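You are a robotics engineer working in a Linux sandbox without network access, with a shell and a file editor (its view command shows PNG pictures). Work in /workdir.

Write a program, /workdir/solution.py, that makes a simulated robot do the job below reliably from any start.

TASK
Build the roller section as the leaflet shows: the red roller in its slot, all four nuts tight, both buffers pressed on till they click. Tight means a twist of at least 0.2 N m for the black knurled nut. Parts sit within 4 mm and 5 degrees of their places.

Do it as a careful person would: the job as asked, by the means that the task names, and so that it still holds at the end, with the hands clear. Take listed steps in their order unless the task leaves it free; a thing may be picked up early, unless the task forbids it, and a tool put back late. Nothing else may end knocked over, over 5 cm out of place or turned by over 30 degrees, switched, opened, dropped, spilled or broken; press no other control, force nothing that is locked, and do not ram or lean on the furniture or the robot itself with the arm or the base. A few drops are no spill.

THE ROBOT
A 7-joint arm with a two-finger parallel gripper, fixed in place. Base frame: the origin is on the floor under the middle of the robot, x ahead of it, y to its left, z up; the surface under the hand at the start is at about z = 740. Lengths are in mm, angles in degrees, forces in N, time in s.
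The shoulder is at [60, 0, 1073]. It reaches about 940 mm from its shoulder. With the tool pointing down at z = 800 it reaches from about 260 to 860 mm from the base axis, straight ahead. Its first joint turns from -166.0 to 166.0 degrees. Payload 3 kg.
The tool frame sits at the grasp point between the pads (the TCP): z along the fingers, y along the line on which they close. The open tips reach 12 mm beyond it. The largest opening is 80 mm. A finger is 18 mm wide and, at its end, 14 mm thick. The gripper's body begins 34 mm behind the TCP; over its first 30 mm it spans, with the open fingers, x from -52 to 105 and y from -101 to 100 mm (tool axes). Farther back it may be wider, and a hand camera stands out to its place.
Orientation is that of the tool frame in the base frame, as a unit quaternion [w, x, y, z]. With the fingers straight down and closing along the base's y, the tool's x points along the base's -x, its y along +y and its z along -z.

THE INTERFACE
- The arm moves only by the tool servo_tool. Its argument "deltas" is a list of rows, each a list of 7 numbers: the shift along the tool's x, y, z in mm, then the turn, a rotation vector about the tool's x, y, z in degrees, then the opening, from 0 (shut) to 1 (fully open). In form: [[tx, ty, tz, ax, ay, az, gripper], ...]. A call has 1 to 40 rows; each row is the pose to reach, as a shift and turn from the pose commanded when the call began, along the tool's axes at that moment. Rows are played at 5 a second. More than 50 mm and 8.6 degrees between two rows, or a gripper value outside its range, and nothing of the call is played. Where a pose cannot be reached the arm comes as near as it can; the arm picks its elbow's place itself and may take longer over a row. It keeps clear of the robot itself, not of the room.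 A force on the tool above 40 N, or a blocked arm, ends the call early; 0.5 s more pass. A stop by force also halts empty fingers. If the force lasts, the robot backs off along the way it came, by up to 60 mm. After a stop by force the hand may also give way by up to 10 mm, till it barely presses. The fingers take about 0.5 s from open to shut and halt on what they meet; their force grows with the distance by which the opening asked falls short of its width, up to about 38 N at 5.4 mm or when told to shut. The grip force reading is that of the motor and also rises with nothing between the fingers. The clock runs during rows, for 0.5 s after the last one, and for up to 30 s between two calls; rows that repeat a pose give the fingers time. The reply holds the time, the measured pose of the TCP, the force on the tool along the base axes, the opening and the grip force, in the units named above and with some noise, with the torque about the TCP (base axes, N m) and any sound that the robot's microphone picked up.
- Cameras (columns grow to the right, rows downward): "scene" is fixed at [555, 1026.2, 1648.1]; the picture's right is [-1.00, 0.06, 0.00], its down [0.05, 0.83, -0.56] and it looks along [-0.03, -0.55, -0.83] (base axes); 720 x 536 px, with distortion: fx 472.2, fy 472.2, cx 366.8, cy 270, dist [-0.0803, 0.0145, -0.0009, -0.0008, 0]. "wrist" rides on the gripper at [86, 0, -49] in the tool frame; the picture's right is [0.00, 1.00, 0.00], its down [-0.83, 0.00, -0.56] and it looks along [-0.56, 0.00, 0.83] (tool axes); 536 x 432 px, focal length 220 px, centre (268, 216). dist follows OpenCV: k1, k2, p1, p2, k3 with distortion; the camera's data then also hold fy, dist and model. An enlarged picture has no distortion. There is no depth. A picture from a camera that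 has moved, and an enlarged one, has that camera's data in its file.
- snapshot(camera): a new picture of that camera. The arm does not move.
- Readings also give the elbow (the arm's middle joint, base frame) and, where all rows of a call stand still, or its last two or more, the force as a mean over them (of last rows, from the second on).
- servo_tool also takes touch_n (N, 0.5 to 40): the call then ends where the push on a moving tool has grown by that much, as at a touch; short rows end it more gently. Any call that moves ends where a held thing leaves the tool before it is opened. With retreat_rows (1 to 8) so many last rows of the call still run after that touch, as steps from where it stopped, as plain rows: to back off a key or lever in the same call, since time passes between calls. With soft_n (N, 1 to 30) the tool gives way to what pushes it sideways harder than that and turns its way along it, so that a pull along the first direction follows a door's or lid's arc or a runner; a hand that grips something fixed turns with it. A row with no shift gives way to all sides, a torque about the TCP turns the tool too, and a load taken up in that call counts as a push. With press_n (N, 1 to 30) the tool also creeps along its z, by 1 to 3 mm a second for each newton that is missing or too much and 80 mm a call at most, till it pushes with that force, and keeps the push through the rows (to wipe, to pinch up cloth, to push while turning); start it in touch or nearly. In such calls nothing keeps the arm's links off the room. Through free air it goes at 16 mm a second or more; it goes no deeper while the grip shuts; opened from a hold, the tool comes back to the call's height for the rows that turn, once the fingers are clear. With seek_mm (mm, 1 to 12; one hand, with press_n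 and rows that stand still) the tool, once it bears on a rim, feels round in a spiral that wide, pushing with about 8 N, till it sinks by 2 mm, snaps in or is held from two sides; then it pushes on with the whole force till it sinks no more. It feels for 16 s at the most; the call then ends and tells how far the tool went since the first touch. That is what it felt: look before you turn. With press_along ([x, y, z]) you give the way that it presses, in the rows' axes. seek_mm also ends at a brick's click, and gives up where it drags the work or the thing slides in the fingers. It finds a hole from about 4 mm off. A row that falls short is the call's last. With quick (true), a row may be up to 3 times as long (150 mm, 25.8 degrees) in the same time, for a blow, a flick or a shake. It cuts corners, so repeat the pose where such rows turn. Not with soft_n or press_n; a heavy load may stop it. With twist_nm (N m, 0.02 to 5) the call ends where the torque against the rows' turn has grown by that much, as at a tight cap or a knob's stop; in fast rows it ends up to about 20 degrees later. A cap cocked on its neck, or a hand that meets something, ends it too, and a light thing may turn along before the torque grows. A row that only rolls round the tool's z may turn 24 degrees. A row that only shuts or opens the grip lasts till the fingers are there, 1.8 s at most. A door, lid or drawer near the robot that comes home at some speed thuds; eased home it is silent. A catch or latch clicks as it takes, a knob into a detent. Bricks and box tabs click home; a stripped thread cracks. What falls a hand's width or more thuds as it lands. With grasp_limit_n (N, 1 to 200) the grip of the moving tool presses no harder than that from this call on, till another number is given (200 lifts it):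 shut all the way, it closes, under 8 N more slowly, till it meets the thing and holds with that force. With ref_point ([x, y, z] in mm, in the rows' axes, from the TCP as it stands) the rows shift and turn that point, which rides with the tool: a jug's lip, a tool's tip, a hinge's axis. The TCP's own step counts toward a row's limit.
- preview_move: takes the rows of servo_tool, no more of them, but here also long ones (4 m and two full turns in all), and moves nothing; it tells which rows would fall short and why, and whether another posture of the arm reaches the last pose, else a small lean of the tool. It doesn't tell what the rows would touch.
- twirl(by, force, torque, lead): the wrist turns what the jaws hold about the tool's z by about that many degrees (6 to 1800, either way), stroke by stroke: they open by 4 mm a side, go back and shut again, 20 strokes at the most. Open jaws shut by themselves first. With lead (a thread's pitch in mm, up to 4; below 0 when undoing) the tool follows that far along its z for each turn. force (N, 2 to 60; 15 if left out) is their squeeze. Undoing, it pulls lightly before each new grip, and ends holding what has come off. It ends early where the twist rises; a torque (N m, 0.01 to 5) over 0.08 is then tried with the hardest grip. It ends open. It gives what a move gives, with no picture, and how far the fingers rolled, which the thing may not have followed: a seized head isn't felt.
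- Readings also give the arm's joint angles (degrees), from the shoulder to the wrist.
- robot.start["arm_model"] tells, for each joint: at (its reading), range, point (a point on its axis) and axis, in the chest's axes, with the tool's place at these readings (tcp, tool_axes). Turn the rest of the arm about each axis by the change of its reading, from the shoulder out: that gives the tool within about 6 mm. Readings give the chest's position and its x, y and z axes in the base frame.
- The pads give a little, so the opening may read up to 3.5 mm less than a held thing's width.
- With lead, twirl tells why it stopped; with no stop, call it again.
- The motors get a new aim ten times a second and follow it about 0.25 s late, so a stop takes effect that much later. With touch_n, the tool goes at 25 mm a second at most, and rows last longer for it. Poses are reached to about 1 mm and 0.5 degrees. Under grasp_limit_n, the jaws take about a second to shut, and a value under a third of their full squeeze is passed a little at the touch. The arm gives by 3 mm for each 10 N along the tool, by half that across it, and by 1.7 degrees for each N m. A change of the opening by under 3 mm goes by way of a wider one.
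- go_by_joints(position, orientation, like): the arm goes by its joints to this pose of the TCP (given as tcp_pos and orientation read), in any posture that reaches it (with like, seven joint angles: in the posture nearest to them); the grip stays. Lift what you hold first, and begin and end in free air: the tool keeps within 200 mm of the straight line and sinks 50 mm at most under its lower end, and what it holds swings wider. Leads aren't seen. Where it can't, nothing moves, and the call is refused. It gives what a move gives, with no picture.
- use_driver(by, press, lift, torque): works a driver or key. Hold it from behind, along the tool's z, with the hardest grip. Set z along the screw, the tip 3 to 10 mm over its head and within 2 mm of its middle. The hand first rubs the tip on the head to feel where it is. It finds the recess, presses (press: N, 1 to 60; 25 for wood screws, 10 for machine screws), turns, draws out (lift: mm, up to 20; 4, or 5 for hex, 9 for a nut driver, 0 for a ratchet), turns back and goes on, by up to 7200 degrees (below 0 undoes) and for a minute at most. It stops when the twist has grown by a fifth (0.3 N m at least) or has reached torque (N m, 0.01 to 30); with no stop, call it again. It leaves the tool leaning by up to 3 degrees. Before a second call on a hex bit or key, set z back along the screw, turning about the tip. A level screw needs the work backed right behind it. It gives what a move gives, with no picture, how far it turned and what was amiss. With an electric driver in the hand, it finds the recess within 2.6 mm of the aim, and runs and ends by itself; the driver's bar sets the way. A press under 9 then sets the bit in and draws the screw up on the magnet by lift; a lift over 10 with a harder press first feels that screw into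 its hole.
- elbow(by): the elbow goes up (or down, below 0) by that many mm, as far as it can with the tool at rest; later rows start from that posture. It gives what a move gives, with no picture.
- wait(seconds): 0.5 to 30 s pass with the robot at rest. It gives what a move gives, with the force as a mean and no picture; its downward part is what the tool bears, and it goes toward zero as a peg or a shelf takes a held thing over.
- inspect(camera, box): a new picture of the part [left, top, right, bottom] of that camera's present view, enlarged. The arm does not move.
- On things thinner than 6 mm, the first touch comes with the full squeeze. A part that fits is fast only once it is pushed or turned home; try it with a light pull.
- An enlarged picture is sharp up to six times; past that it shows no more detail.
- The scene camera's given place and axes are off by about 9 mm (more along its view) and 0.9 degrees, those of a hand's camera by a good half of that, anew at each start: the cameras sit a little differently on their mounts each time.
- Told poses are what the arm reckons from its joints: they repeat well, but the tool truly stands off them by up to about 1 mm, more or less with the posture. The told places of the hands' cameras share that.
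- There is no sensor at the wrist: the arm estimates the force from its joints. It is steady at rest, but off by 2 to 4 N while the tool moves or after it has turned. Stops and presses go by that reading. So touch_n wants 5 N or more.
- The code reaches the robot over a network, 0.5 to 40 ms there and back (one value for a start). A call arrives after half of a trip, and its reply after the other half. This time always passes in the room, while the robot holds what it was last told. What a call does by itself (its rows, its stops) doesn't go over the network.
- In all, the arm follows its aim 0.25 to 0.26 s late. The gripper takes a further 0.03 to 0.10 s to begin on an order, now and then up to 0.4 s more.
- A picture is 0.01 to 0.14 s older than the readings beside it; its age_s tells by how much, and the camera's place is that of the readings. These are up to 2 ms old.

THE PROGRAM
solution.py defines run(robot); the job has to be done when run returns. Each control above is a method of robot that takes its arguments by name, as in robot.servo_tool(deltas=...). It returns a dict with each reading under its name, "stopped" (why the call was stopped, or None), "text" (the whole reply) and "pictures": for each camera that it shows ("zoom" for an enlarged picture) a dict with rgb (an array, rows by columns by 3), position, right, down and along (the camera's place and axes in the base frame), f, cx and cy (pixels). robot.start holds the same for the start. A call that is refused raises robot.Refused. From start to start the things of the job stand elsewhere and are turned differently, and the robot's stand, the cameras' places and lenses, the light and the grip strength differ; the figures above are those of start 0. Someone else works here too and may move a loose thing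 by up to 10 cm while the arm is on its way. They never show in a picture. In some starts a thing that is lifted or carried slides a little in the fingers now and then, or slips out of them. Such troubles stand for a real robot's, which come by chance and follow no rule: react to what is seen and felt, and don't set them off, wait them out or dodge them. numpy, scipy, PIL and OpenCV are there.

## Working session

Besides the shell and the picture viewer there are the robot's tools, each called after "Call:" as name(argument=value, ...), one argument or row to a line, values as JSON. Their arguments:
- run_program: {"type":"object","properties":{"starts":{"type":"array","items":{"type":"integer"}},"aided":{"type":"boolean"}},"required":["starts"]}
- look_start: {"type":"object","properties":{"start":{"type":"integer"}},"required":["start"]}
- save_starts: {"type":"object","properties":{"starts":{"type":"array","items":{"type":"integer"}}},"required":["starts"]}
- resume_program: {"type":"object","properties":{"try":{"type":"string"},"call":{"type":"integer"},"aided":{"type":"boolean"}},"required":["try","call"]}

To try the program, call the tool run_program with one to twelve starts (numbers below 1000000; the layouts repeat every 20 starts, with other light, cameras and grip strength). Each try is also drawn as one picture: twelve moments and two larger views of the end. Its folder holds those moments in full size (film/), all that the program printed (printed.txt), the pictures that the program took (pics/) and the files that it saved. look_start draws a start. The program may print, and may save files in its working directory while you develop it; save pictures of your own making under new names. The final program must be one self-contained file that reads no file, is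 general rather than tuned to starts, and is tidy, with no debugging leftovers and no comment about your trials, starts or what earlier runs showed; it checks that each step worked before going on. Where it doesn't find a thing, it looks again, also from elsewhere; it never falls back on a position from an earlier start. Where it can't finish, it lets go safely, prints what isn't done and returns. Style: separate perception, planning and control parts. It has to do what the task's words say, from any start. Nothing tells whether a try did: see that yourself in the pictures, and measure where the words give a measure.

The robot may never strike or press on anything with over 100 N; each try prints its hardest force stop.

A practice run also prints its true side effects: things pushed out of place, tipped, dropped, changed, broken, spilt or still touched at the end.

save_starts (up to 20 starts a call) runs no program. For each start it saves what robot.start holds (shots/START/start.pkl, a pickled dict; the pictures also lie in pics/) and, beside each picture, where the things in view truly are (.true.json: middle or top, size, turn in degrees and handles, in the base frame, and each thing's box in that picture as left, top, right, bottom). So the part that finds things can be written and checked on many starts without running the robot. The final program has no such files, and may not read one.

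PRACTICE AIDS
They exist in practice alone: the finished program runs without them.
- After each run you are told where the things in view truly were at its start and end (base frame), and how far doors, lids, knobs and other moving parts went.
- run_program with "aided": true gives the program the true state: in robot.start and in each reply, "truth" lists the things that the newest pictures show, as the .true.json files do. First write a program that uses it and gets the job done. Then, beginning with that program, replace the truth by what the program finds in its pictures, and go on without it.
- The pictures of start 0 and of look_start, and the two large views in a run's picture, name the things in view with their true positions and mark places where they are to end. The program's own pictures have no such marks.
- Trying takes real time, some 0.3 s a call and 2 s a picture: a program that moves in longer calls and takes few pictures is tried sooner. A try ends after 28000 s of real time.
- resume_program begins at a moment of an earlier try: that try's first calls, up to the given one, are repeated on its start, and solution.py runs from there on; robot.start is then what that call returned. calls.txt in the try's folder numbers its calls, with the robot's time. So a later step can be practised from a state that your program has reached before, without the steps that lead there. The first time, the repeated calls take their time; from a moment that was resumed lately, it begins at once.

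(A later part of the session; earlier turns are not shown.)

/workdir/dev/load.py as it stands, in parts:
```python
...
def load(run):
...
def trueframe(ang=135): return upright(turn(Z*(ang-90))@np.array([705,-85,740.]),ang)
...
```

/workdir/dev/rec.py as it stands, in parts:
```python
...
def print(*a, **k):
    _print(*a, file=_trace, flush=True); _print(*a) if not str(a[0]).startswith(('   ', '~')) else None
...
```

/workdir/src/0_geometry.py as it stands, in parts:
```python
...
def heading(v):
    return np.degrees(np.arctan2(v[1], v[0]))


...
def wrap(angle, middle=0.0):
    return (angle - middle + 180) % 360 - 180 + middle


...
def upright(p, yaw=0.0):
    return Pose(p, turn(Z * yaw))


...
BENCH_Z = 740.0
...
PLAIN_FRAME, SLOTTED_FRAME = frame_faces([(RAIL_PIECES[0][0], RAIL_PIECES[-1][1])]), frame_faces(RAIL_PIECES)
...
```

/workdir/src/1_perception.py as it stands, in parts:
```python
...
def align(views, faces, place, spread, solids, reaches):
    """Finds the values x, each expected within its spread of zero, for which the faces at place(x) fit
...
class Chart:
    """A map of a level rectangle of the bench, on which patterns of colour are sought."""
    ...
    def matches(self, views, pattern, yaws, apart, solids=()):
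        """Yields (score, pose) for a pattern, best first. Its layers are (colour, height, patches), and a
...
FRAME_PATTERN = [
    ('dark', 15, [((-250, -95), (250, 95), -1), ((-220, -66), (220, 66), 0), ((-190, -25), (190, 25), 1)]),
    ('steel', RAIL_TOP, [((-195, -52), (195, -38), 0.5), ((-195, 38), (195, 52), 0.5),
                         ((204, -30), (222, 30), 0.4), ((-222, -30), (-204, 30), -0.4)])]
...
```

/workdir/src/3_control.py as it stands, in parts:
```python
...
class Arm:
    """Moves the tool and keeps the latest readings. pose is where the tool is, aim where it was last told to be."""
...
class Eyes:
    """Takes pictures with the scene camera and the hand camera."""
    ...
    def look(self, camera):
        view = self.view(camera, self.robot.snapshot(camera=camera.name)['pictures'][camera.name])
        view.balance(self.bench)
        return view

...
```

```bash
cd /workdir && cat > dev/f1.py <<'EOF'
from load import *
import types,itertools
def go(n):
    st=pickle.load(open(f'/workdir/shots/{n}/start.pkl','rb')); st.setdefault('stopped',None)
    F=trueframe(90 if n%20 in(1,7,14) else 135)
    rb=types.SimpleNamespace(start=st,snapshot=lambda camera:st)
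    arm=Arm(rb); eyes=Eyes(rb,arm); v=eyes.look(eyes.scene)
    chart=Chart(upright((400,0,BENCH_Z)),(700,1000),6)
    out=f'{n} cam {v.pose.p.round()} tcp {arm.pose.p.round()} '
    for score,pose in itertools.islice(chart.matches([v],FRAME_PATTERN,np.arange(0,360,4),(50,50)),3):
        p2,seen=align([v],PLAIN_FRAME,pose.nudged,(15,15,0.1,0.1,0.1,3),frame_solids,(14,10,7,4))
        out+=' | %.2f %.2f %4.0f %4.0f'%(score,seen,np.linalg.norm(p2.p-F.p),wrap(heading(p2.x)-heading(F.x)))
    return out
if __name__=='__main__':
    from multiprocessing import Pool
    with Pool(2) as p:
        for o in p.imap(go,[63,24]+list(range(1000,1058))): print(o)
EOF
time python3 dev/f1.py > /tmp/f1.txt; sed -e 's/cam.*\] //' /tmp/f1.txt | head -70; python3 - <<'EOF'
import re,numpy as np
T=np.array([[float(x) for x in re.findall(r'tcp \[(.*?)\]',l)[0].split()] for l in open('/tmp/f1.txt')]); r=np.hypot(T[:,0]-60,T[:,1]); print(T.min(0),T.max(0),r.min(),r.max())
EOF
```

```text
63  | 0.49 0.14  554  -99 | 0.43 0.16  503  -98 | 0.42 0.93    4   -1
24  | 0.55 0.92   31    1 | 0.43 0.19  671 -179 | 0.42 0.02  650  172
1000  | 0.57 0.89   25    1 | 0.43 0.20  549 -100 | 0.40 0.18  486  -96
1001  | 0.62 0.96   14   -1 | 0.46 0.27  267  174 | 0.45 0.02  768 -113
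1002  | 0.71 0.97    7   -0 | 0.45 0.21  271  173 | 0.45 0.75   93  180
1003  | 0.56 0.92    6    0 | 0.44 0.17  299  176 | 0.42 0.19  711 -180
1004  | 0.56 0.89   13   -0 | 0.40 0.70   91  180 | 0.38 0.73   58   -0
1005  | 0.57 0.90   31    2 | 0.45 0.22  252  177 | 0.41 0.09 1174  -47
1006  | 0.54 0.91   34    1 | 0.44 0.13  545 -104 | 0.42 0.12  484 -100
1007  | 0.53 0.90   17   -0 | 0.44 0.20  265  178 | 0.39 0.18  284  177
1008  | 0.70 0.97    7    0 | 0.47 0.19  707 -180 | 0.46 0.02  682  173
1009  | 0.58 0.95    9    0 | 0.45 0.20  278  173 | 0.44 0.19  705 -180
1010  | 0.45 0.87   24   -1 | 0.43 0.19  523 -104 | 0.40 0.01  574  -92
1011  | 0.59 0.92   21   -0 | 0.44 0.27  261  176 | 0.43 0.09  713  172
1012  | 0.39 0.21  544 -104 | 0.35 0.20  360  166 | 0.35 0.90    7   -1
1013  | 0.57 0.86   36   -0 | 0.39 0.01  556  -91 | 0.39 0.69   47   -0
1014  | 0.57 0.96    5    0 | 0.47 0.21  273  178 | 0.45 0.02  686 -178
1015  | 0.68 0.97    7   -0 | 0.47 0.19  282  173 | 0.46 0.11  702  171
1016  | 0.70 0.95   26    1 | 0.52 0.75   40    1 | 0.48 0.73   78 -179
1017  | 0.55 0.93   14    0 | 0.43 0.22  297  173 | 0.41 0.19  694 -180
1018  | 0.59 0.93   18    0 | 0.50 0.31 1207  119 | 0.46 0.14  269  176
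1019  | 0.58 0.95    2   -1 | 0.48 0.29 1426  122 | 0.47 0.12 1371  128
1020  | 0.54 0.91   23   -1 | 0.45 0.19  747  179 | 0.45 0.02  715  169
1021  | 0.62 0.90   33   -1 | 0.52 0.21  255  174 | 0.48 0.12  280  178
1022  | 0.50 0.89   15   -0 | 0.38 0.20  565 -107 | 0.36 0.15  305  179
1023  | 0.72 0.96    4    0 | 0.47 0.74   96 -180 | 0.46 0.27  277  178
1024  | 0.66 0.94   12    0 | 0.48 0.77   59  180 | 0.46 0.07  697  171
1025  | 0.67 0.83   15   -0 | 0.43 0.63   78  180 | 0.40 0.69   63   -0
1026  | 0.62 0.96    7   -0 | 0.45 0.74   59   -0 | 0.44 0.70   95  180
1027  | 0.56 0.90   24    1 | 0.44 0.07  722   67 | 0.43 0.19  682 -179
1028  | 0.62 0.95   34   -1 | 0.55 0.15 1148  136 | 0.47 0.22 1322  113
1029  | 0.54 0.95    4    0 | 0.47 0.19  685 -180 | 0.46 0.05  653  163
1030  | 0.48 0.96    7   -1 | 0.44 0.11  546 -102 | 0.41 0.11  501  -99
1031  | 0.57 0.94   21   -0 | 0.43 0.17  320  173 | 0.37 0.11  324  174
1032  | 0.59 0.87   29   -2 | 0.42 0.04  543   40 | 0.42 0.70  106  178
1033  | 0.61 0.92    8    0 | 0.45 0.16  293  170 | 0.41 0.78   57    0
1034  | 0.59 0.93   20   -0 | 0.44 0.21  299  179 | 0.42 0.03  752 -113
1035  | 0.60 0.90   20    0 | 0.46 0.74   85    0 | 0.45 0.74   28 -180
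1036  | 0.59 0.92    8    1 | 0.43 0.70  105 -179 | 0.42 0.19  549 -108
1037  | 0.51 0.92    2   -1 | 0.47 0.01  623  -84 | 0.46 0.20  545  -91
1038  | 0.60 0.95    9    1 | 0.46 0.19  694 -179 | 0.45 0.01  654  165
1039  | 0.55 0.34  980  107 | 0.53 0.87   19   -1 | 0.51 0.34 1034  107
1040  | 0.63 0.94   16    1 | 0.46 0.16  277  176 | 0.41 0.70  107 -179
1041  | 0.68 0.94   20   -1 | 0.45 0.72   65  179 | 0.45 0.69   53   -1
1042  | 0.56 0.92   15   -0 | 0.43 0.18  542 -110 | 0.42 0.74   77   -0
1043  | 0.56 0.94   18   -1 | 0.46 0.22  315  173 | 0.42 0.05  708  172
1044  | 0.68 0.96   12   -0 | 0.45 0.74   61   -0 | 0.44 0.72  102  180
1045  | 0.48 0.93    8    1 | 0.40 0.10  288  173 | 0.40 0.16  305  169
1046  | 0.65 0.96   24    1 | 0.48 0.26  268  180 | 0.45 0.19  720 -179
1047  | 0.49 0.92   27   -0 | 0.45 0.13  327  170 | 0.44 0.02  701 -162
1048  | 0.69 0.96    4    1 | 0.51 0.79   43    1 | 0.47 0.69   94 -179
1049  | 0.46 0.88   18    1 | 0.46 0.15  638  177 | 0.44 0.06  603  159
1050  | 0.46 0.19  739  179 | 0.45 0.91   13   -0 | 0.45 0.03  691  158
1051  | 0.57 0.96   15   -1 | 0.44 0.17  304  172 | 0.44 0.18  729  179
1052  | 0.44 0.19  710  179 | 0.43 0.02  686  172 | 0.42 0.03  659  160
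1053  | 0.66 0.89   17    0 | 0.48 0.74   35    0 | 0.46 0.70  100 -180
1054  | 0.58 0.95   20    1 | 0.44 0.15  262  167 | 0.42 0.02  664 -159
1055  | 0.52 0.94   18    0 | 0.44 0.19  711 -180 | 0.43 0.18  317  167
1056  | 0.51 0.94   29    1 | 0.43 0.17  587 -107 | 0.38 0.17  537 -104
1057  | 0.63 0.94   10   -1 | 0.43 0.70  100  179 | 0.42 0.70   59   -1
[  27. -337. 1004.] [ 544.  542. 1109.] 320.62439083762797 543.0653735969547
real	0m33.659s
user	1m4.812s
sys	0m0.904s
```

```bash
cd /workdir; ls; wc -l src/*.py; cat src/0_geometry.py
```

```text
backup
build.sh
dev
pics
runs
shots
solution.py
src
start0
  281 src/0_geometry.py
  391 src/1_perception.py
  364 src/2_planning.py
  135 src/3_control.py
  471 src/4_job.py
 1642 total
"""Builds the roller section: five rollers, two keeper bars, four nuts and two buffers.

The file has five parts: geometry (poses and the kit's dimensions), perception,
planning, control, and the job that ties them together.
Lengths are in mm, angles in degrees, forces in N.
"""
import collections
import functools
import itertools
import re

import cv2
import numpy as np
from scipy.spatial.transform import Rotation

# ======================================================================================
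# Geometry
# ======================================================================================

X, Y, Z = np.eye(3)


class Trouble(Exception):
    """A step did not work out."""


def unit(v):
    v = np.asarray(v, float)
    return v / np.maximum(np.linalg.norm(v, axis=-1, keepdims=True), 1e-9)


def level(v):
    return np.asarray(v, float) * [1, 1, 0]


def turn(rotvec):
    return Rotation.from_rotvec(np.array(rotvec, float), degrees=True).as_matrix()


def rotvec(R):
    return Rotation.from_matrix(R).as_rotvec(degrees=True)


def heading(v):
    return np.degrees(np.arctan2(v[1], v[0]))


def bearing(angle):
    return np.array([np.cos(np.radians(angle)), np.sin(np.radians(angle)), 0.0])


def wrap(angle, middle=0.0):
    return (angle - middle + 180) % 360 - 180 + middle


def angle_between(a, b):
    return np.degrees(np.arccos(np.clip(unit(a) @ unit(b), -1, 1)))


def shortest_turn(a, b):
    """Rotation vector that takes direction a to direction b."""
    return unit(np.cross(a, b)) * angle_between(a, b)


def grid(xs, ys, zs):
    return np.stack(np.meshgrid(xs, ys, zs, indexing='ij'), axis=-1).reshape(-1, 3).astype(float)


def circle(radius, count=24):
    a = np.arange(count) * 2 * np.pi / count
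    return radius * np.column_stack([np.cos(a), np.sin(a), 0 * a])


class Pose:
    """A rigid placement: pose(points) maps local points outward, a @ b chains two."""

    def __init__(self, p=(0, 0, 0), R=None):
        self.p = np.array(p, float)
        self.R = np.eye(3) if R is None else R

    def __call__(self, points):
        return np.asarray(points, float) @ self.R.T + self.p

    def __matmul__(self, other):
        return Pose(self(other.p), self.R @ other.R)

    def local(self, points):
        return (np.asarray(points, float) - self.p) @ self.R

    def inverse(self):
        return Pose(-self.p @ self.R, self.R.T)

    def shifted(self, by):
        return Pose(self.p + by, self.R)

    def turned(self, by, about=None):
        about = self.p if about is None else about
        return Pose(about + turn(by) @ (self.p - about), turn(by) @ self.R)

    def nudged(self, step):
        """Shifted by step[:3] and turned by step[3:], both in the pose's own axes."""
        return self @ Pose(step[:3], turn(step[3:6]))

    x = property(lambda self: self.R[:, 0])
    y = property(lambda self: self.R[:, 1])
    z = property(lambda self: self.R[:, 2])


def upright(p, yaw=0.0):
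    return Pose(p, turn(Z * yaw))


class Solid:
    """A box, or with round_axis a cylinder, for clearance and line-of-sight tests."""

    def __init__(self, pose, half, round_axis=None):
        self.pose, self.half, self.round_axis = pose, np.array(half, float), round_axis

    @staticmethod
    def spanning(pose, low, high, round_axis=None):
        low, high = np.array(low, float), np.array(high, float)
        return Solid(pose @ Pose((low + high) / 2), abs(high - low) / 2, round_axis)

    def distance(self, points):
        q = abs(self.pose.local(points))
        if self.round_axis is None:
            d = q - self.half
        else:
            k = self.round_axis
            radial = np.linalg.norm(np.delete(q, k, axis=1), axis=1)
            d = np.column_stack([q[:, k] - self.half[k], radial - self.half[k - 1]])
        return np.linalg.norm(np.maximum(d, 0), axis=1) + np.minimum(d.max(axis=1), 0)

    def hides(self, eye, points, grow=0.0):
        start = self.pose.local(eye)
        way = self.pose.local(points) - start
        way[abs(way) < 1e-9] = 1e-9
        a, b = (-self.half - grow - start) / way, (self.half + grow - start) / way
        enter, leave = np.minimum(a, b).max(axis=1), np.maximum(a, b).min(axis=1)
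        return (enter < leave) & (leave > 0) & (enter < 1)

    def skin(self, spacing):
        """Points on the surface of the box."""
        q = grid(*[np.linspace(-h, h, int(np.ceil(2 * h / spacing)) + 1) for h in self.half])
        return self.pose(q[(abs(q) > self.half - 1e-6).any(axis=1)])


# The frame's axes: x along the rails towards the buffers, z up from the bench.
BENCH_Z = 740.0
PLATE_HALF, PLATE_TOP = (225.0, 66.0), 6.0
RAIL_Y, RAIL_HALF, RAIL_TOP = 45.0, (200.0, 7.0), 47.0
SLOTS, SLOT_MOUTH, AXLE_Z = 64.0 * np.arange(-2, 3), 6.3, 42.0
STUD_X, STUD_TOP = 186.0, 66.0
BLOCK_X, BLOCK_HALF_Y, BLOCK_TOP = (204.0, 224.5), 35.5, 50.0
PIN_X, PIN_Y, PIN_TOP = 213.0, 19.0, 68.5
THREAD_PITCH, NUT_TRAVEL = 1.25, 7.5

# The leaflet's axes: x along its foot, y from the foot to the back of its stand, z up.
LEAFLET_HALF, LEAFLET_SHEET, LEAFLET_LEAN, LEAFLET_BASE = 210.0, 300.0, 28.5, 190.0
SHEET = Pose(R=turn(X * (90 - LEAFLET_LEAN)))
TOP_VIEW_MIDDLE, TOP_VIEW_HALF = (128.0, 68.0, 0.0), (76.0, 40.0)


def lathe(profile, count=48):
    return np.vstack([circle(radius, count) + Z * height for radius, height in profile])


def slab(low, high):
    """Corners of a box, with more points between them so that any part of it can be cut off."""
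    return grid(*[np.linspace(a, b, int(np.ceil((b - a) / 25)) + 1) for a, b in zip(low, high)])


class Face:
    """A convex shape of one colour, whose outline is sampled at the given spacing and may be ragged."""

    def __init__(self, colour, corners, spacing, ragged=0.12):
        self.colour, self.corners, self.spacing, self.ragged = colour, corners, spacing, ragged
        self.rim = 2 * np.sort(np.ptp(corners, axis=0))[1:].sum()


RAIL_PIECES = list(zip([-RAIL_HALF[0] + 2, *(SLOTS + SLOT_MOUTH)], [*(SLOTS - SLOT_MOUTH), RAIL_HALF[0] - 2]))


def frame_faces(rail_pieces):
    return [Face('dark', slab((-PLATE_HALF[0], -PLATE_HALF[1], 0), (*PLATE_HALF, PLATE_TOP)), 6),
            Face('steel', slab((BLOCK_X[0], -BLOCK_HALF_Y, BLOCK_TOP), (BLOCK_X[1], BLOCK_HALF_Y, BLOCK_TOP)), 4),
            *[Face('steel', slab((start, y - RAIL_HALF[1], RAIL_TOP), (end, y + RAIL_HALF[1], RAIL_TOP)), 4)
              for start, end in rail_pieces for y in (-RAIL_Y, RAIL_Y)]]


# From afar a slot's two sides are easily mixed up, so the plain frame leaves the slots out.
PLAIN_FRAME, SLOTTED_FRAME = frame_faces([(RAIL_PIECES[0][0], RAIL_PIECES[-1][1])]), frame_faces(RAIL_PIECES)
LEAFLET_FACES = [Face('paper', SHEET(slab((-LEAFLET_HALF, 3, 0), (LEAFLET_HALF, LEAFLET_SHEET, 0))), 8)]


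class Kind:
    """A sort of part: how many there are, its size about its middle, the axis it is round about, the shape it
    shows, how much of that outline proves it, and the turns about its x axis in which it can lie."""

    def __init__(self, name, count, half, round_axis, face, proof, attitudes):
        self.name, self.count, self.half, self.round_axis = name, count, np.array(half, float), round_axis
        self.faces, self.proof, self.attitudes = [face], proof, attitudes


DRUM_LENGTH = 68.0
DRUM = lathe([(22, -34), (24, -32), (24, 32), (22, 34)]) @ turn(X * 90)
GREY_ROLLER = Kind('grey roller', 4, (24, 37, 24), 1, Face('grey', DRUM, 2), 0.45, (0,))
RED_ROLLER = Kind('red roller', 1, (24, 37, 24), 1, Face('red', DRUM, 2), 0.45, (0,))
BAR = Kind('keeper bar', 2, (200, 8, 4), None, Face('blue', slab((-200, -8, -4), (200, 8, 4)), 3), 0.55, (0, 90))
NUT = Kind('nut', 4, (13, 13, 5.5), 2, Face('black', lathe([(12.6, -5.5), (12.6, 5.5)]), 1, 0.35), 0.55, (0, 90))
BUFFER = Kind('buffer', 2, (12, 12, 20), 2, Face('yellow', lathe([(12, -20), (12, 17), (9, 20)]), 1.5), 0.55, (0, 90))
ROLLERS = (GREY_ROLLER, RED_ROLLER)
KINDS = (*ROLLERS, BAR, NUT, BUFFER)


class Part:
    """One part where it was seen, with the share of its outline that the pictures bore out."""

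    def __init__(self, kind, pose, seen=0.0):
        self.kind, self.pose, self.seen, self.views = kind, pose, seen, []

    def solids(self):
        if self.kind in ROLLERS:
            return [Solid(self.pose, half, 1) for half in ((24, 34, 24), (11, 37, 11), (4, 52, 4))]
        return [Solid(self.pose, self.kind.half, self.kind.round_axis)]

    def corners(self):
        return self.pose(self.kind.faces[0].corners)

    def overlaps(self, other, views):
        """Whether this part stands on the other's line of sight in most of the views."""
        spine = self.pose(np.linspace(-0.6, 0.6, 7)[:, None] * X * self.kind.half[0])
        eyes = [view.pose.p for view in views if view.shows(spine).any()]
        return np.mean([other.solids()[0].hides(eye, 2 * spine - eye) for eye in eyes] or [0]) > 0.4


def bar_ends(bar):
    along = BAR.faces[0].corners[:, 0]
    return [bar.corners()[along * end > 145] for end in (-1, 1)]


def frame_solids(frame):
    solids = [Solid.spanning(frame, (-PLATE_HALF[0], -PLATE_HALF[1], 0), (*PLATE_HALF, PLATE_TOP)),
              Solid.spanning(frame, (BLOCK_X[0], -BLOCK_HALF_Y, 0), (BLOCK_X[1], BLOCK_HALF_Y, BLOCK_TOP))]
    for side in (-1, 1):
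        solids.append(Solid(frame @ Pose((0, side * RAIL_Y, RAIL_TOP / 2)), (*RAIL_HALF, RAIL_TOP / 2)))
        solids.append(Solid(frame @ Pose((PIN_X, side * PIN_Y, PIN_TOP - 10)), (5, 5, 10), 2))
        solids += [Solid(frame @ Pose((x, side * RAIL_Y, STUD_TOP - 10)), (4, 4, 10), 2)
                   for x in (-STUD_X, STUD_X)]
    return solids


def leaflet_solids(leaflet):
    return [Solid.spanning(leaflet @ SHEET, (-LEAFLET_HALF, 0, -20), (LEAFLET_HALF, LEAFLET_SHEET, 0)),
            Solid.spanning(leaflet, (-LEAFLET_HALF, 0, 0), (LEAFLET_HALF, LEAFLET_BASE, 4))]


# The hand, in the tool's axes.
TIP, FULL_OPENING, HAND_CAMERA = 12.0, 80.0, (86.0, 0.0, -49.5)
HAND_BODY = [((-31, -101, -100), (31, 101, -34)),
             ((64, -18, -78), (106, 18, -34)),
             ((30, -10, -125), (90, 10, -70)),
             ((-66, -20, -105), (-35, 20, -52)),
             ((-50, -90, -165), (50, 60, -100)),
             ((-52, -52, -260), (52, 52, -165))]


def finger_solids(tool, opening):
    solids = []
    for side in (-1, 1):
        inner = side * opening / 2
        solids.append(Solid.spanning(tool, (-9, inner, -8), (9, inner + side * 14.5, TIP)))
        solids.append(Solid.spanning(tool, (-10, inner + side * 4, -21), (10, inner + side * 20, -8)))
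        solids.append(Solid.spanning(tool, (-11, inner, -34), (11, inner + side * 27, -21)))
    return solids


def hand_solids(tool, opening):
    return [Solid.spanning(tool, *span) for span in HAND_BODY] + finger_solids(tool, opening)
```

```bash
cd /workdir; cat src/1_perception.py
```

```text
# ======================================================================================
# Perception
# ======================================================================================

BENCH_RGB = np.array([0.90, 1.0, 0.88])
# Ranges of lightness, red over blue and green over both, each as (low, high, softness).
COLOURS = {
    'bench': ((0.3, 9, 0.1), (-0.1, 0.13, 0.06), (0.07, 0.2, 0.03)),
    'paper': ((0.55, 9, 0.15), (0.05, 0.27, 0.04), (-0.02, 0.075, 0.03)),
    'steel': ((0.85, 9, 0.7), (-0.3, 0.3, 0.1), (-0.1, 0.09, 0.06)),
    'dark': ((-9, 0.58, 0.25), (-0.4, 0.3, 0.2), (-0.2, 0.12, 0.08)),
    'black': ((-9, 0.48, 0.2), (-0.4, 0.65, 0.2), (-0.2, 0.12, 0.08)),
    'grey': ((0.27, 1.15, 0.14), (-0.25, 0.09, 0.08), (-0.1, 0.06, 0.04)),
    'wood': ((0.3, 9, 0.1), (0.38, 1.0, 0.15), (0.0, 0.22, 0.06)),
    'yellow': ((0.15, 9, 0.1), (0.8, 9, 0.3), (0.27, 9, 0.15)),
    'red': ((0.15, 9, 0.1), (0.55, 9, 0.4), (-9, -0.25, 0.2)),
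    'blue': ((0.1, 9, 0.1), (-9, -0.5, 0.4), (-9, 9, 1)),
}


def likeness(colour, rgb):
    """How well balanced pixels fit a colour's name, from 0 to 1."""
    r, g, b = np.moveaxis(rgb + 0.03, -1, 0)
    fit = 1.0
    for value, (low, high, soft) in zip(((r + g + b) / 3, np.log(r / b), np.log(g * g / (r * b)) / 2), COLOURS[colour]):
        fit = fit * np.clip(np.minimum(value - low, high - value) / soft + 0.5, 0, 1)
    return fit


def told_pose(picture):
    axes = np.column_stack([picture[key] for key in ('right', 'down', 'along')])
    return Pose(picture['position'], Rotation.from_matrix(axes).as_matrix())


class Camera:
    """A camera's gain for each colour, and the correction that takes its told pose to its true one."""

    def __init__(self, name, picture):
        self.name, self.picture, self.on_hand = name, picture, name == 'wrist'
        self.gain, self.correction = None, Pose()
        self.samples, self.mount, self.offset = [], Pose(HAND_CAMERA), np.zeros(3)

    def learn_mount(self, picture, tool):
        """The hand camera's told pose is the tool's with a mount on it, plus an offset that is fixed in the room."""
        self.samples.append((tool, told_pose(picture)))
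        rows = [np.hstack([tool.R, np.eye(3)]) for tool, _ in self.samples] + [0.1 * np.eye(3, 6)]
        misfits = [told.p - tool(HAND_CAMERA) for tool, told in self.samples] + [np.zeros(3)]
        shift, self.offset = np.linalg.lstsq(np.vstack(rows), np.concatenate(misfits))[0].reshape(2, 3)
        axes = Rotation.from_matrix([tool.R.T @ told.R for tool, told in self.samples]).mean().as_matrix()
        self.mount = Pose(HAND_CAMERA + shift, axes)

    def tool_at(self, picture):
        return told_pose(picture).shifted(-self.offset) @ self.mount.inverse()


class View:
    """One picture, with where it was taken from and what of the robot stood in its way."""

    def __init__(self, camera, picture, told, blockers, weight=1.0):
        self.camera, self.told, self.blockers, self.weight = camera, told, blockers, weight
        self.rgb = cv2.GaussianBlur(np.asarray(picture['rgb'], np.float32), (0, 0), 0.7)
        self.size = np.array(self.rgb.shape[1::-1])
        self.focal = np.array([picture['f'], picture.get('fy', picture['f'])])
        self.centre = np.array([picture['cx'], picture['cy']]) - 0.5
        self.dist, self.gain = picture.get('dist'), camera.gain

    pose = property(lambda self: self.told.shifted(-self.camera.offset) @ self.camera.correction)

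    def project(self, points):
        q = self.pose.local(points)
        xy = q[..., :2] / np.maximum(q[..., 2:], 1.0)
        if self.dist is not None:
            k1, k2, p1, p2, k3 = self.dist
            r2 = np.minimum((xy ** 2).sum(axis=-1, keepdims=True), 1.5)
            skew = 2 * (xy @ [p2, p1])[..., None]
            xy = xy * (1 + r2 * (k1 + r2 * (k2 + r2 * k3)) + skew) + r2 * [p2, p1]
        return xy * self.focal + self.centre

    def scale(self, points):
        """Pixels per mm at the points."""
        return self.focal[0] / np.maximum(self.pose.local(points)[..., 2], 1.0)

    def shows(self, points, solids=()):
        pixels, eye = self.project(points), self.pose.p
        shown = ((pixels > 3) & (pixels < self.size - 4)).all(axis=1)
        nearer = points + 4 * unit(eye - points)
        for solid in (*self.blockers, *solids):
            if shown.any():
                shown[shown] = ~solid.hides(eye, nearer[shown], 0.7)
        return shown

    def sample(self, pixels):
        """Balanced colours at a two-dimensional array of pixels."""
        return self.gain * cv2.remap(self.rgb, pixels.astype(np.float32), None, cv2.INTER_LINEAR,
                                     borderMode=cv2.BORDER_REPLICATE)

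    def balance(self, bench_points):
        """Sets the gains so that the bench has its usual colour, if enough of it shows."""
        points = bench_points[self.shows(bench_points)]
        if len(points) < 40:
            return
        self.gain = 1.0
        raw = self.sample(self.project(points)[None])[0] + 1
        green = np.log(raw[:, 1] ** 2 / (raw[:, 0] * raw[:, 2])) / 2
        bench = (green > 0.06) & (green < 0.25) & (raw[:, 1] > 0.95 * raw[:, 0]) & (raw[:, 1] > 90)
        if bench.sum() >= 30 or self.camera.gain is None:
            self.camera.gain = BENCH_RGB / np.median(raw[bench] if bench.sum() >= 30 else raw, axis=0)
        self.gain = self.camera.gain


class Trace:
    """The edges that one view shows near the outlines of a model's convex faces."""

    STEPS = np.arange(-27, 24)

    def __init__(self, view, pose, faces, solids, reach):
        self.view = view
        outlines = [self.outline(pose, face) for face in faces]
        points, normals = (np.vstack(column) for column in zip(*outlines))
        colours = np.repeat([face.colour for face in faces], [len(o[0]) for o in outlines])
        shown = view.shows(pose(points), solids)
        self.points, self.normals, self.shown = points[shown], normals[shown], shown.sum()
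        self.share = self.shown / sum(face.rim / face.spacing for face in faces)
        self.targets, self.scale = view.project(pose(self.points)), view.scale(pose(self.points))
        if self.shown:
            self.search(colours[shown], reach)
        self.noise = np.hypot(0.35, max(faces[0].ragged, 0 if view.camera.on_hand else 0.3) * self.scale)

    def outline(self, pose, face):
        corners = face.corners[self.view.pose.local(pose(face.corners))[:, 2] > 8]
        if len(corners) < 3:
            return np.zeros((0, 3)), np.zeros((0, 2))
        pixels = self.view.project(pose(corners))
        ring = cv2.convexHull(pixels.astype(np.float32), returnPoints=False)[:, 0]
        ring = np.append(ring, ring[0])
        run = np.append(0, np.cumsum(np.linalg.norm(np.diff(corners[ring], axis=0), axis=1)))
        at = np.arange(face.spacing / 2, run[-1], face.spacing)
        points = np.column_stack([np.interp(at, run, corners[ring, k]) for k in range(3)])
        tangents = unit(np.diff(pixels[ring], axis=0))[np.searchsorted(run, at) - 1]
        return points, tangents[:, ::-1] * [1, -1]

    def search(self, colours, reach):
        """Moves each target along its normal to the best edge, and drops those that find none."""
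        pitch = np.maximum(max(reach / 20, 0.25) * self.scale, 0.6)
        lines = self.targets[:, None] + (pitch[:, None] * self.STEPS)[..., None] * self.normals[:, None]
        rgb = self.view.sample(lines)
        own = np.zeros(rgb.shape[:2])
        for colour in set(colours):
            own[colours == colour] = likeness(colour, rgb[colours == colour])
        steps = self.STEPS[7:-3]

        def along(values, shift):
            return values[:, 7 + shift:7 + shift + len(steps)]

        contrast = np.linalg.norm(along(rgb, 1) - along(rgb, -1), axis=2)
        offset = pitch[:, None] * steps / np.maximum(reach * self.scale, 2.5)[:, None]
        inside = np.max([along(own, -2), along(own, -3), 0.4 * along(own, -7)], axis=0)
        outside = np.minimum(along(own, 2), along(own, 3))
        merit = np.sqrt(contrast) * inside * (1 - 0.75 * outside) * np.exp(-offset ** 2) * (abs(offset) <= 1)
        rows, best = np.arange(len(rgb)), merit.argmax(axis=1).clip(3, merit.shape[1] - 4)
        found = (merit[rows, best] > 0.05) & (contrast[rows, best] > 0.05)
        for _ in range(2):
            best = best + np.stack([contrast[rows, best + k] for k in (-1, 0, 1)]).argmax(axis=0) - 1
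        before, peak, after = (contrast[rows, best + k] for k in (-1, 0, 1))
        shift = np.clip((after - before) / np.maximum(4 * peak - 2 * before - 2 * after, 1e-6), -0.5, 0.5)
        self.targets = self.targets + (pitch * (steps[best] + shift))[:, None] * self.normals
        self.points, self.normals, self.targets, self.scale = (
            array[found] for array in (self.points, self.normals, self.targets, self.scale))

    def misfit(self, pose, swell):
        """How far the outline, swollen by so many mm, lies outside the edges, in units of their noise."""
        pixels = ((self.view.project(pose(self.points)) - self.targets) * self.normals).sum(axis=1)
        return (pixels + swell * self.scale) / self.noise


def align(views, faces, place, spread, solids, reaches):
    """Finds the values x, each expected within its spread of zero, for which the faces at place(x) fit
    the edges in the views. Returns that pose and the share of the visible outline that bears it out."""
    spread = np.append(spread, 0.25)
    x = np.zeros(len(spread))
    for reach in reaches:
        pose = place(x[:-1] * spread[:-1])
        traces = [Trace(view, pose, faces, solids(pose), reach) for view in views]

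        def misfit(values):
            placed = place(values[:-1] * spread[:-1])
            return np.concatenate([trace.misfit(placed, values[-1] * spread[-1]) for trace in traces])

        errors = misfit(x)
        slopes = np.column_stack([(misfit(x + 0.01 * axis) - errors) / 0.01 for axis in np.eye(len(x))])
        tolerance = np.concatenate([np.maximum(reach * t.scale / t.noise / 3, 1.5) for t in traces])
        trust = np.concatenate([np.full(len(t.points), t.view.weight * min(1, 40 / max(t.shown, 1))) for t in traces])
        step = np.zeros(len(x))
        for _ in range(6):
            weights = trust / tolerance / (1 + ((errors + slopes @ step) / tolerance) ** 2) ** 2
            step = -np.linalg.solve(slopes.T * weights @ slopes + np.eye(len(x)), slopes.T * weights @ errors + x)
        x += step
        x[-1] = np.clip(x[-1], -1.5, 1.5)
    matched = np.sum(abs(misfit(x)) < 4)
    shown = sum(trace.shown for trace in traces)
    return place(x[:-1] * spread[:-1]), matched / max(shown, 1) * min(1, 4 * sum(t.share for t in traces))


WIDE, NARROW = (12, 8, 5, 3, 2, 1.5), (4, 2.5, 1.5, 1.2)


def refit(views, kind, pose, doubt, solids, reaches):
    """The part of that kind near pose as the views show it. doubt is how far off pose may be: in mm sideways,
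    in mm up or down, and in degrees."""
    spread = np.repeat(np.array(doubt, float), (2, 1, 3))
    if kind.round_axis is not None:
        spread[3 + kind.round_axis] = 0

    def place(x):
        return Pose(pose.p + x[:3], pose.R @ turn(x[3:]))

    return Part(kind, *align(views, kind.faces, place, spread, lambda _: solids, reaches))


class Chart:
    """A map of a level rectangle of the bench, on which patterns of colour are sought."""

    def __init__(self, pose, half, cell):
        self.pose, self.half, self.cell = pose, np.array(half), cell
        xs, ys = (np.arange(-h, h + cell / 2, cell) for h in half)
        self.shape, self.points = (len(xs), len(ys)), pose(grid(xs, ys, (0,)))

    def paint(self, views, colour, height, solids=()):
        """How much of the colour the views show at that height: from -1 to 1, and 0 where none sees it."""
        points = self.points + self.pose.z * height
        total, count = np.zeros(self.shape), np.zeros(self.shape)
        for view in views:
            shown = view.shows(points, solids).reshape(self.shape)
            total += shown * (2 * likeness(colour, view.sample(view.project(points).reshape(*self.shape, 2))) - 1)
            count += shown
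        return (total / np.maximum(count, 1)).astype(np.float32)

    def kernel(self, patches, yaw):
        size = int(max(np.hypot(*np.max(np.abs([low, high]), axis=0)) for low, high, _ in patches) / self.cell) + 1
        steps = np.arange(-size, size + 1) * self.cell
        q = (grid(steps, steps, (0,)) @ turn(Z * yaw))[:, :2]
        label = np.full(len(q), -1)
        for index, (low, high, _) in enumerate(patches):
            label[((q >= low) & (q <= high)).all(axis=1)] = index
        kernel = sum(weight * (label == k) / max(np.sum(label == k), 1) for k, (*_, weight) in enumerate(patches))
        return kernel.reshape(len(steps), -1).astype(np.float32)

    def matches(self, views, pattern, yaws, apart, solids=()):
        """Yields (score, pose) for a pattern, best first. Its layers are (colour, height, patches), and a
        patch is (low corner, high corner, weight); later patches cover earlier ones."""
        layers = [(self.paint(views, colour, height, solids), patches) for colour, height, patches in pattern]
        scores = np.array([sum(cv2.filter2D(paint, -1, self.kernel(patches, yaw), borderType=cv2.BORDER_CONSTANT)
                               for paint, patches in layers).ravel() for yaw in yaws])
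        best = scores.max(axis=0) / sum(abs(patch[2]) for _, patches in layers for patch in patches)
        while best.max() > 0:
            k = best.argmax()
            pose = Pose(self.points[k], self.pose.R @ turn(Z * yaws[scores[:, k].argmax()]))
            yield best[k], pose
            best[(abs(pose.local(self.points)[:, :2]) <= apart).all(axis=1)] = 0


FRAME_PATTERN = [
    ('dark', 15, [((-250, -95), (250, 95), -1), ((-220, -66), (220, 66), 0), ((-190, -25), (190, 25), 1)]),
    ('steel', RAIL_TOP, [((-195, -52), (195, -38), 0.5), ((-195, 38), (195, 52), 0.5),
                         ((204, -30), (222, 30), 0.4), ((-222, -30), (-204, 30), -0.4)])]


def leaflet_pattern():
    layers = [('paper', 0, [((-LEAFLET_HALF, -20), (LEAFLET_HALF, -2), -1)])]
    for height in (10, 50, 100):
        y = height * np.tan(np.radians(LEAFLET_LEAN))
        layers.append(('paper', height, [((-LEAFLET_HALF - 30, y - 6), (LEAFLET_HALF + 30, y + 6), -0.4),
                                         ((-LEAFLET_HALF, y - 6), (LEAFLET_HALF, y + 6), 0.6)]))
    return layers


def spot_frame(view, chart):
    """Roughly where the frame stands, or None."""
    score, pose = next(chart.matches([view], FRAME_PATTERN, np.arange(0, 360, 4), (50, 50)), (0, None))
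    return pose if score > 0.35 else None


def fit_frame(views, faces, frame, spread, camera_spread, reaches):
    """Fits the frame to one camera's views, and with it that camera's correction."""
    camera, correction = views[0].camera, views[0].camera.correction

    def place(x):
        camera.correction = correction.nudged(x[6:])
        return frame.nudged(x[:6])

    return align(views, faces, place, np.concatenate([spread, camera_spread]), frame_solids, reaches)


def true_up_wrist(views, frame):
    """Fits the frame and the hand camera to each other. Returns the frame's pose and how well it is borne out."""
    frame = upright((*frame.p[:2], BENCH_Z), heading(frame.x))
    for faces, reaches in ((PLAIN_FRAME, (14, 10, 7, 4, 2.5)), (SLOTTED_FRAME, (2.5, 1.5, 1.5))):
        frame, seen = fit_frame(views, faces, frame, (10, 10, 0.1, 0.05, 0.05, 2), (5, 5, 7, 0.6, 0.6, 0.6), reaches)
    return frame, seen


def aim_scene(view, frame):
    """Corrects the scene camera roughly, so that it sees the frame where the frame is."""
    apparent = spot_frame(view, Chart(frame, (300, 300), 6)) or frame
    apparent, _ = fit_frame([view], PLAIN_FRAME, apparent, (15, 15, 0.1, 0.1, 0.1, 3), np.zeros(6), (12, 8, 5))
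    view.camera.correction = view.told.inverse() @ frame @ apparent.inverse() @ view.pose


def true_up_scene(views, frame):
    """Fits the scene camera to the frame: first to its plate, and at last to its upper faces alone."""
    stages = (PLAIN_FRAME[:2], (12, 10, 8, 5)), (PLAIN_FRAME, (5, 3, 2)), (SLOTTED_FRAME[1:], (3, 2, 1.5, 1.5))
    for faces, reaches in stages:
        fit_frame(views, faces, frame, np.zeros(6), (8, 8, 15, 0.8, 0.8, 0.8), reaches)


def find_leaflet(views, chart):
    """The leaflet's stand, from views of its front, or None."""
    for _, pose in itertools.islice(chart.matches(views, leaflet_pattern(), np.arange(0, 360, 3), (100, 100)), 5):
        pose, seen = align(views, LEAFLET_FACES, pose.nudged, (15, 15, 1, 0.3, 0.1, 3), lambda _: (), (20, 12, 6, 3, 2))
        if seen > 0.55:
            return pose
    return None


def read_red_slot(views, leaflet):
    """The slot in which the leaflet's view from above shows the red roller, or None."""
    chart = Chart(leaflet @ SHEET @ Pose(TOP_VIEW_MIDDLE), TOP_VIEW_HALF, 0.5)
    across = chart.pose.local(chart.points)[:, 0]
    bars, red, buffers = (across[chart.paint(views, colour, 0).ravel() > 0] for colour in ('blue', 'red', 'yellow'))
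    if len(bars) < 400 or len(red) < 200 or len(buffers) < 30:
        return None
    left, right = np.percentile(bars, [0.5, 99.5])
    middle = (left + right) / 2
    along = (np.median(red) - middle) / (right - left) * 2 * (STUD_X - NUT.half[0]) * np.sign(np.median(buffers) - middle)
    slot = int(abs(SLOTS - along).argmin())
    return slot if abs(SLOTS[slot] - along) < 20 else None


def find_parts(views, kind, count, chart, world):
    """Up to count loose parts of a kind on the chart. The usual ways for them to lie are tried first."""
    parts, screens = [], leaflet_solids(world.leaflet) + [s for part in world.fitted for s in part.solids()]
    for rise, tipped in itertools.product((7, 52), kind.attitudes):
        if len(parts) >= count:
            break
        half = abs(turn(X * tipped) @ kind.half)
        core = np.maximum(half[:2] - 3, 4)
        pattern = [(kind.faces[0].colour, rise + half[2],
                    [(-half[:2] - 11, half[:2] + 11, -0.7), (-half[:2] - 3, half[:2] + 3, 0), (-core, core, 1)])]
        yaws = [0] if half[0] == half[1] else np.arange(0, 180, 2 if kind is BAR else 15)
        matches = chart.matches(views, pattern, yaws, (2 * half[0] - 8, 2 * half[1] + 2), screens)
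        fits = [refit(views, kind, pose @ Pose(Z * (rise + half[2]), turn(X * tipped)), (6, 6, 5), screens, WIDE)
                for score, pose in itertools.islice(matches, count + 5) if score > 0.25]
        for part in sorted(fits, key=world.credit, reverse=True):
            fresh = not any(part.overlaps(other, views) for other in parts + world.fitted if other.kind is kind)
            if part.seen > kind.proof and fresh and world.has_room_for(part):
                parts.append(part)
    return parts[:count]


def measure(views, part, solids):
    """A loose part's pose from close views, trying each way up that it might be."""
    kind = part.kind
    turns = {BAR: (0, 90), BUFFER: (0, 180)}.get(kind, (0,))
    starts = [squared(Part(kind, part.pose @ Pose(R=turn(X * angle))), 45 if kind is BAR else 10) for angle in turns]
    starts = [start for start in starts if kind is not BUFFER or start.pose.z[2] > -0.7]
    fits = [refit(views, kind, start.pose, (5, 5, 4), solids, WIDE) for start in starts]
    return squared(max(fits, key=lambda fit: fit.seen), 12 if kind is BAR else 4)


def squared(part, within):
    """The part set level, if it is within so many degrees of that; a bar keeps the slope of its length."""
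    up = unit(Z - part.pose.x * part.pose.x[2]) if part.kind is BAR else Z
    tip = min((shortest_turn(axis, up) for axis in (*part.pose.R.T, *-part.pose.R.T)), key=np.linalg.norm)
    return Part(part.kind, part.pose.turned(tip), part.seen) if np.linalg.norm(tip) <= within else part


class Wood:
    """Where the racks, the rest and the tray are."""

    TOP = 12.0

    def __init__(self, views, chart, solids):
        self.chart = chart
        free = (chart.paint(views, 'wood', self.TOP, solids) < 0.2).astype(np.uint8)
        self.gaps = chart.cell * (cv2.distanceTransform(free, cv2.DIST_L2, 3) - 0.5)

    def distance(self, points):
        q = self.chart.pose.local(points)
        cells = np.clip(np.round((q[:, :2] + self.chart.half) / self.chart.cell), 0, np.array(self.chart.shape) - 1)
        return np.maximum(self.gaps[tuple(cells.astype(int).T)], q[:, 2] - self.TOP)
```

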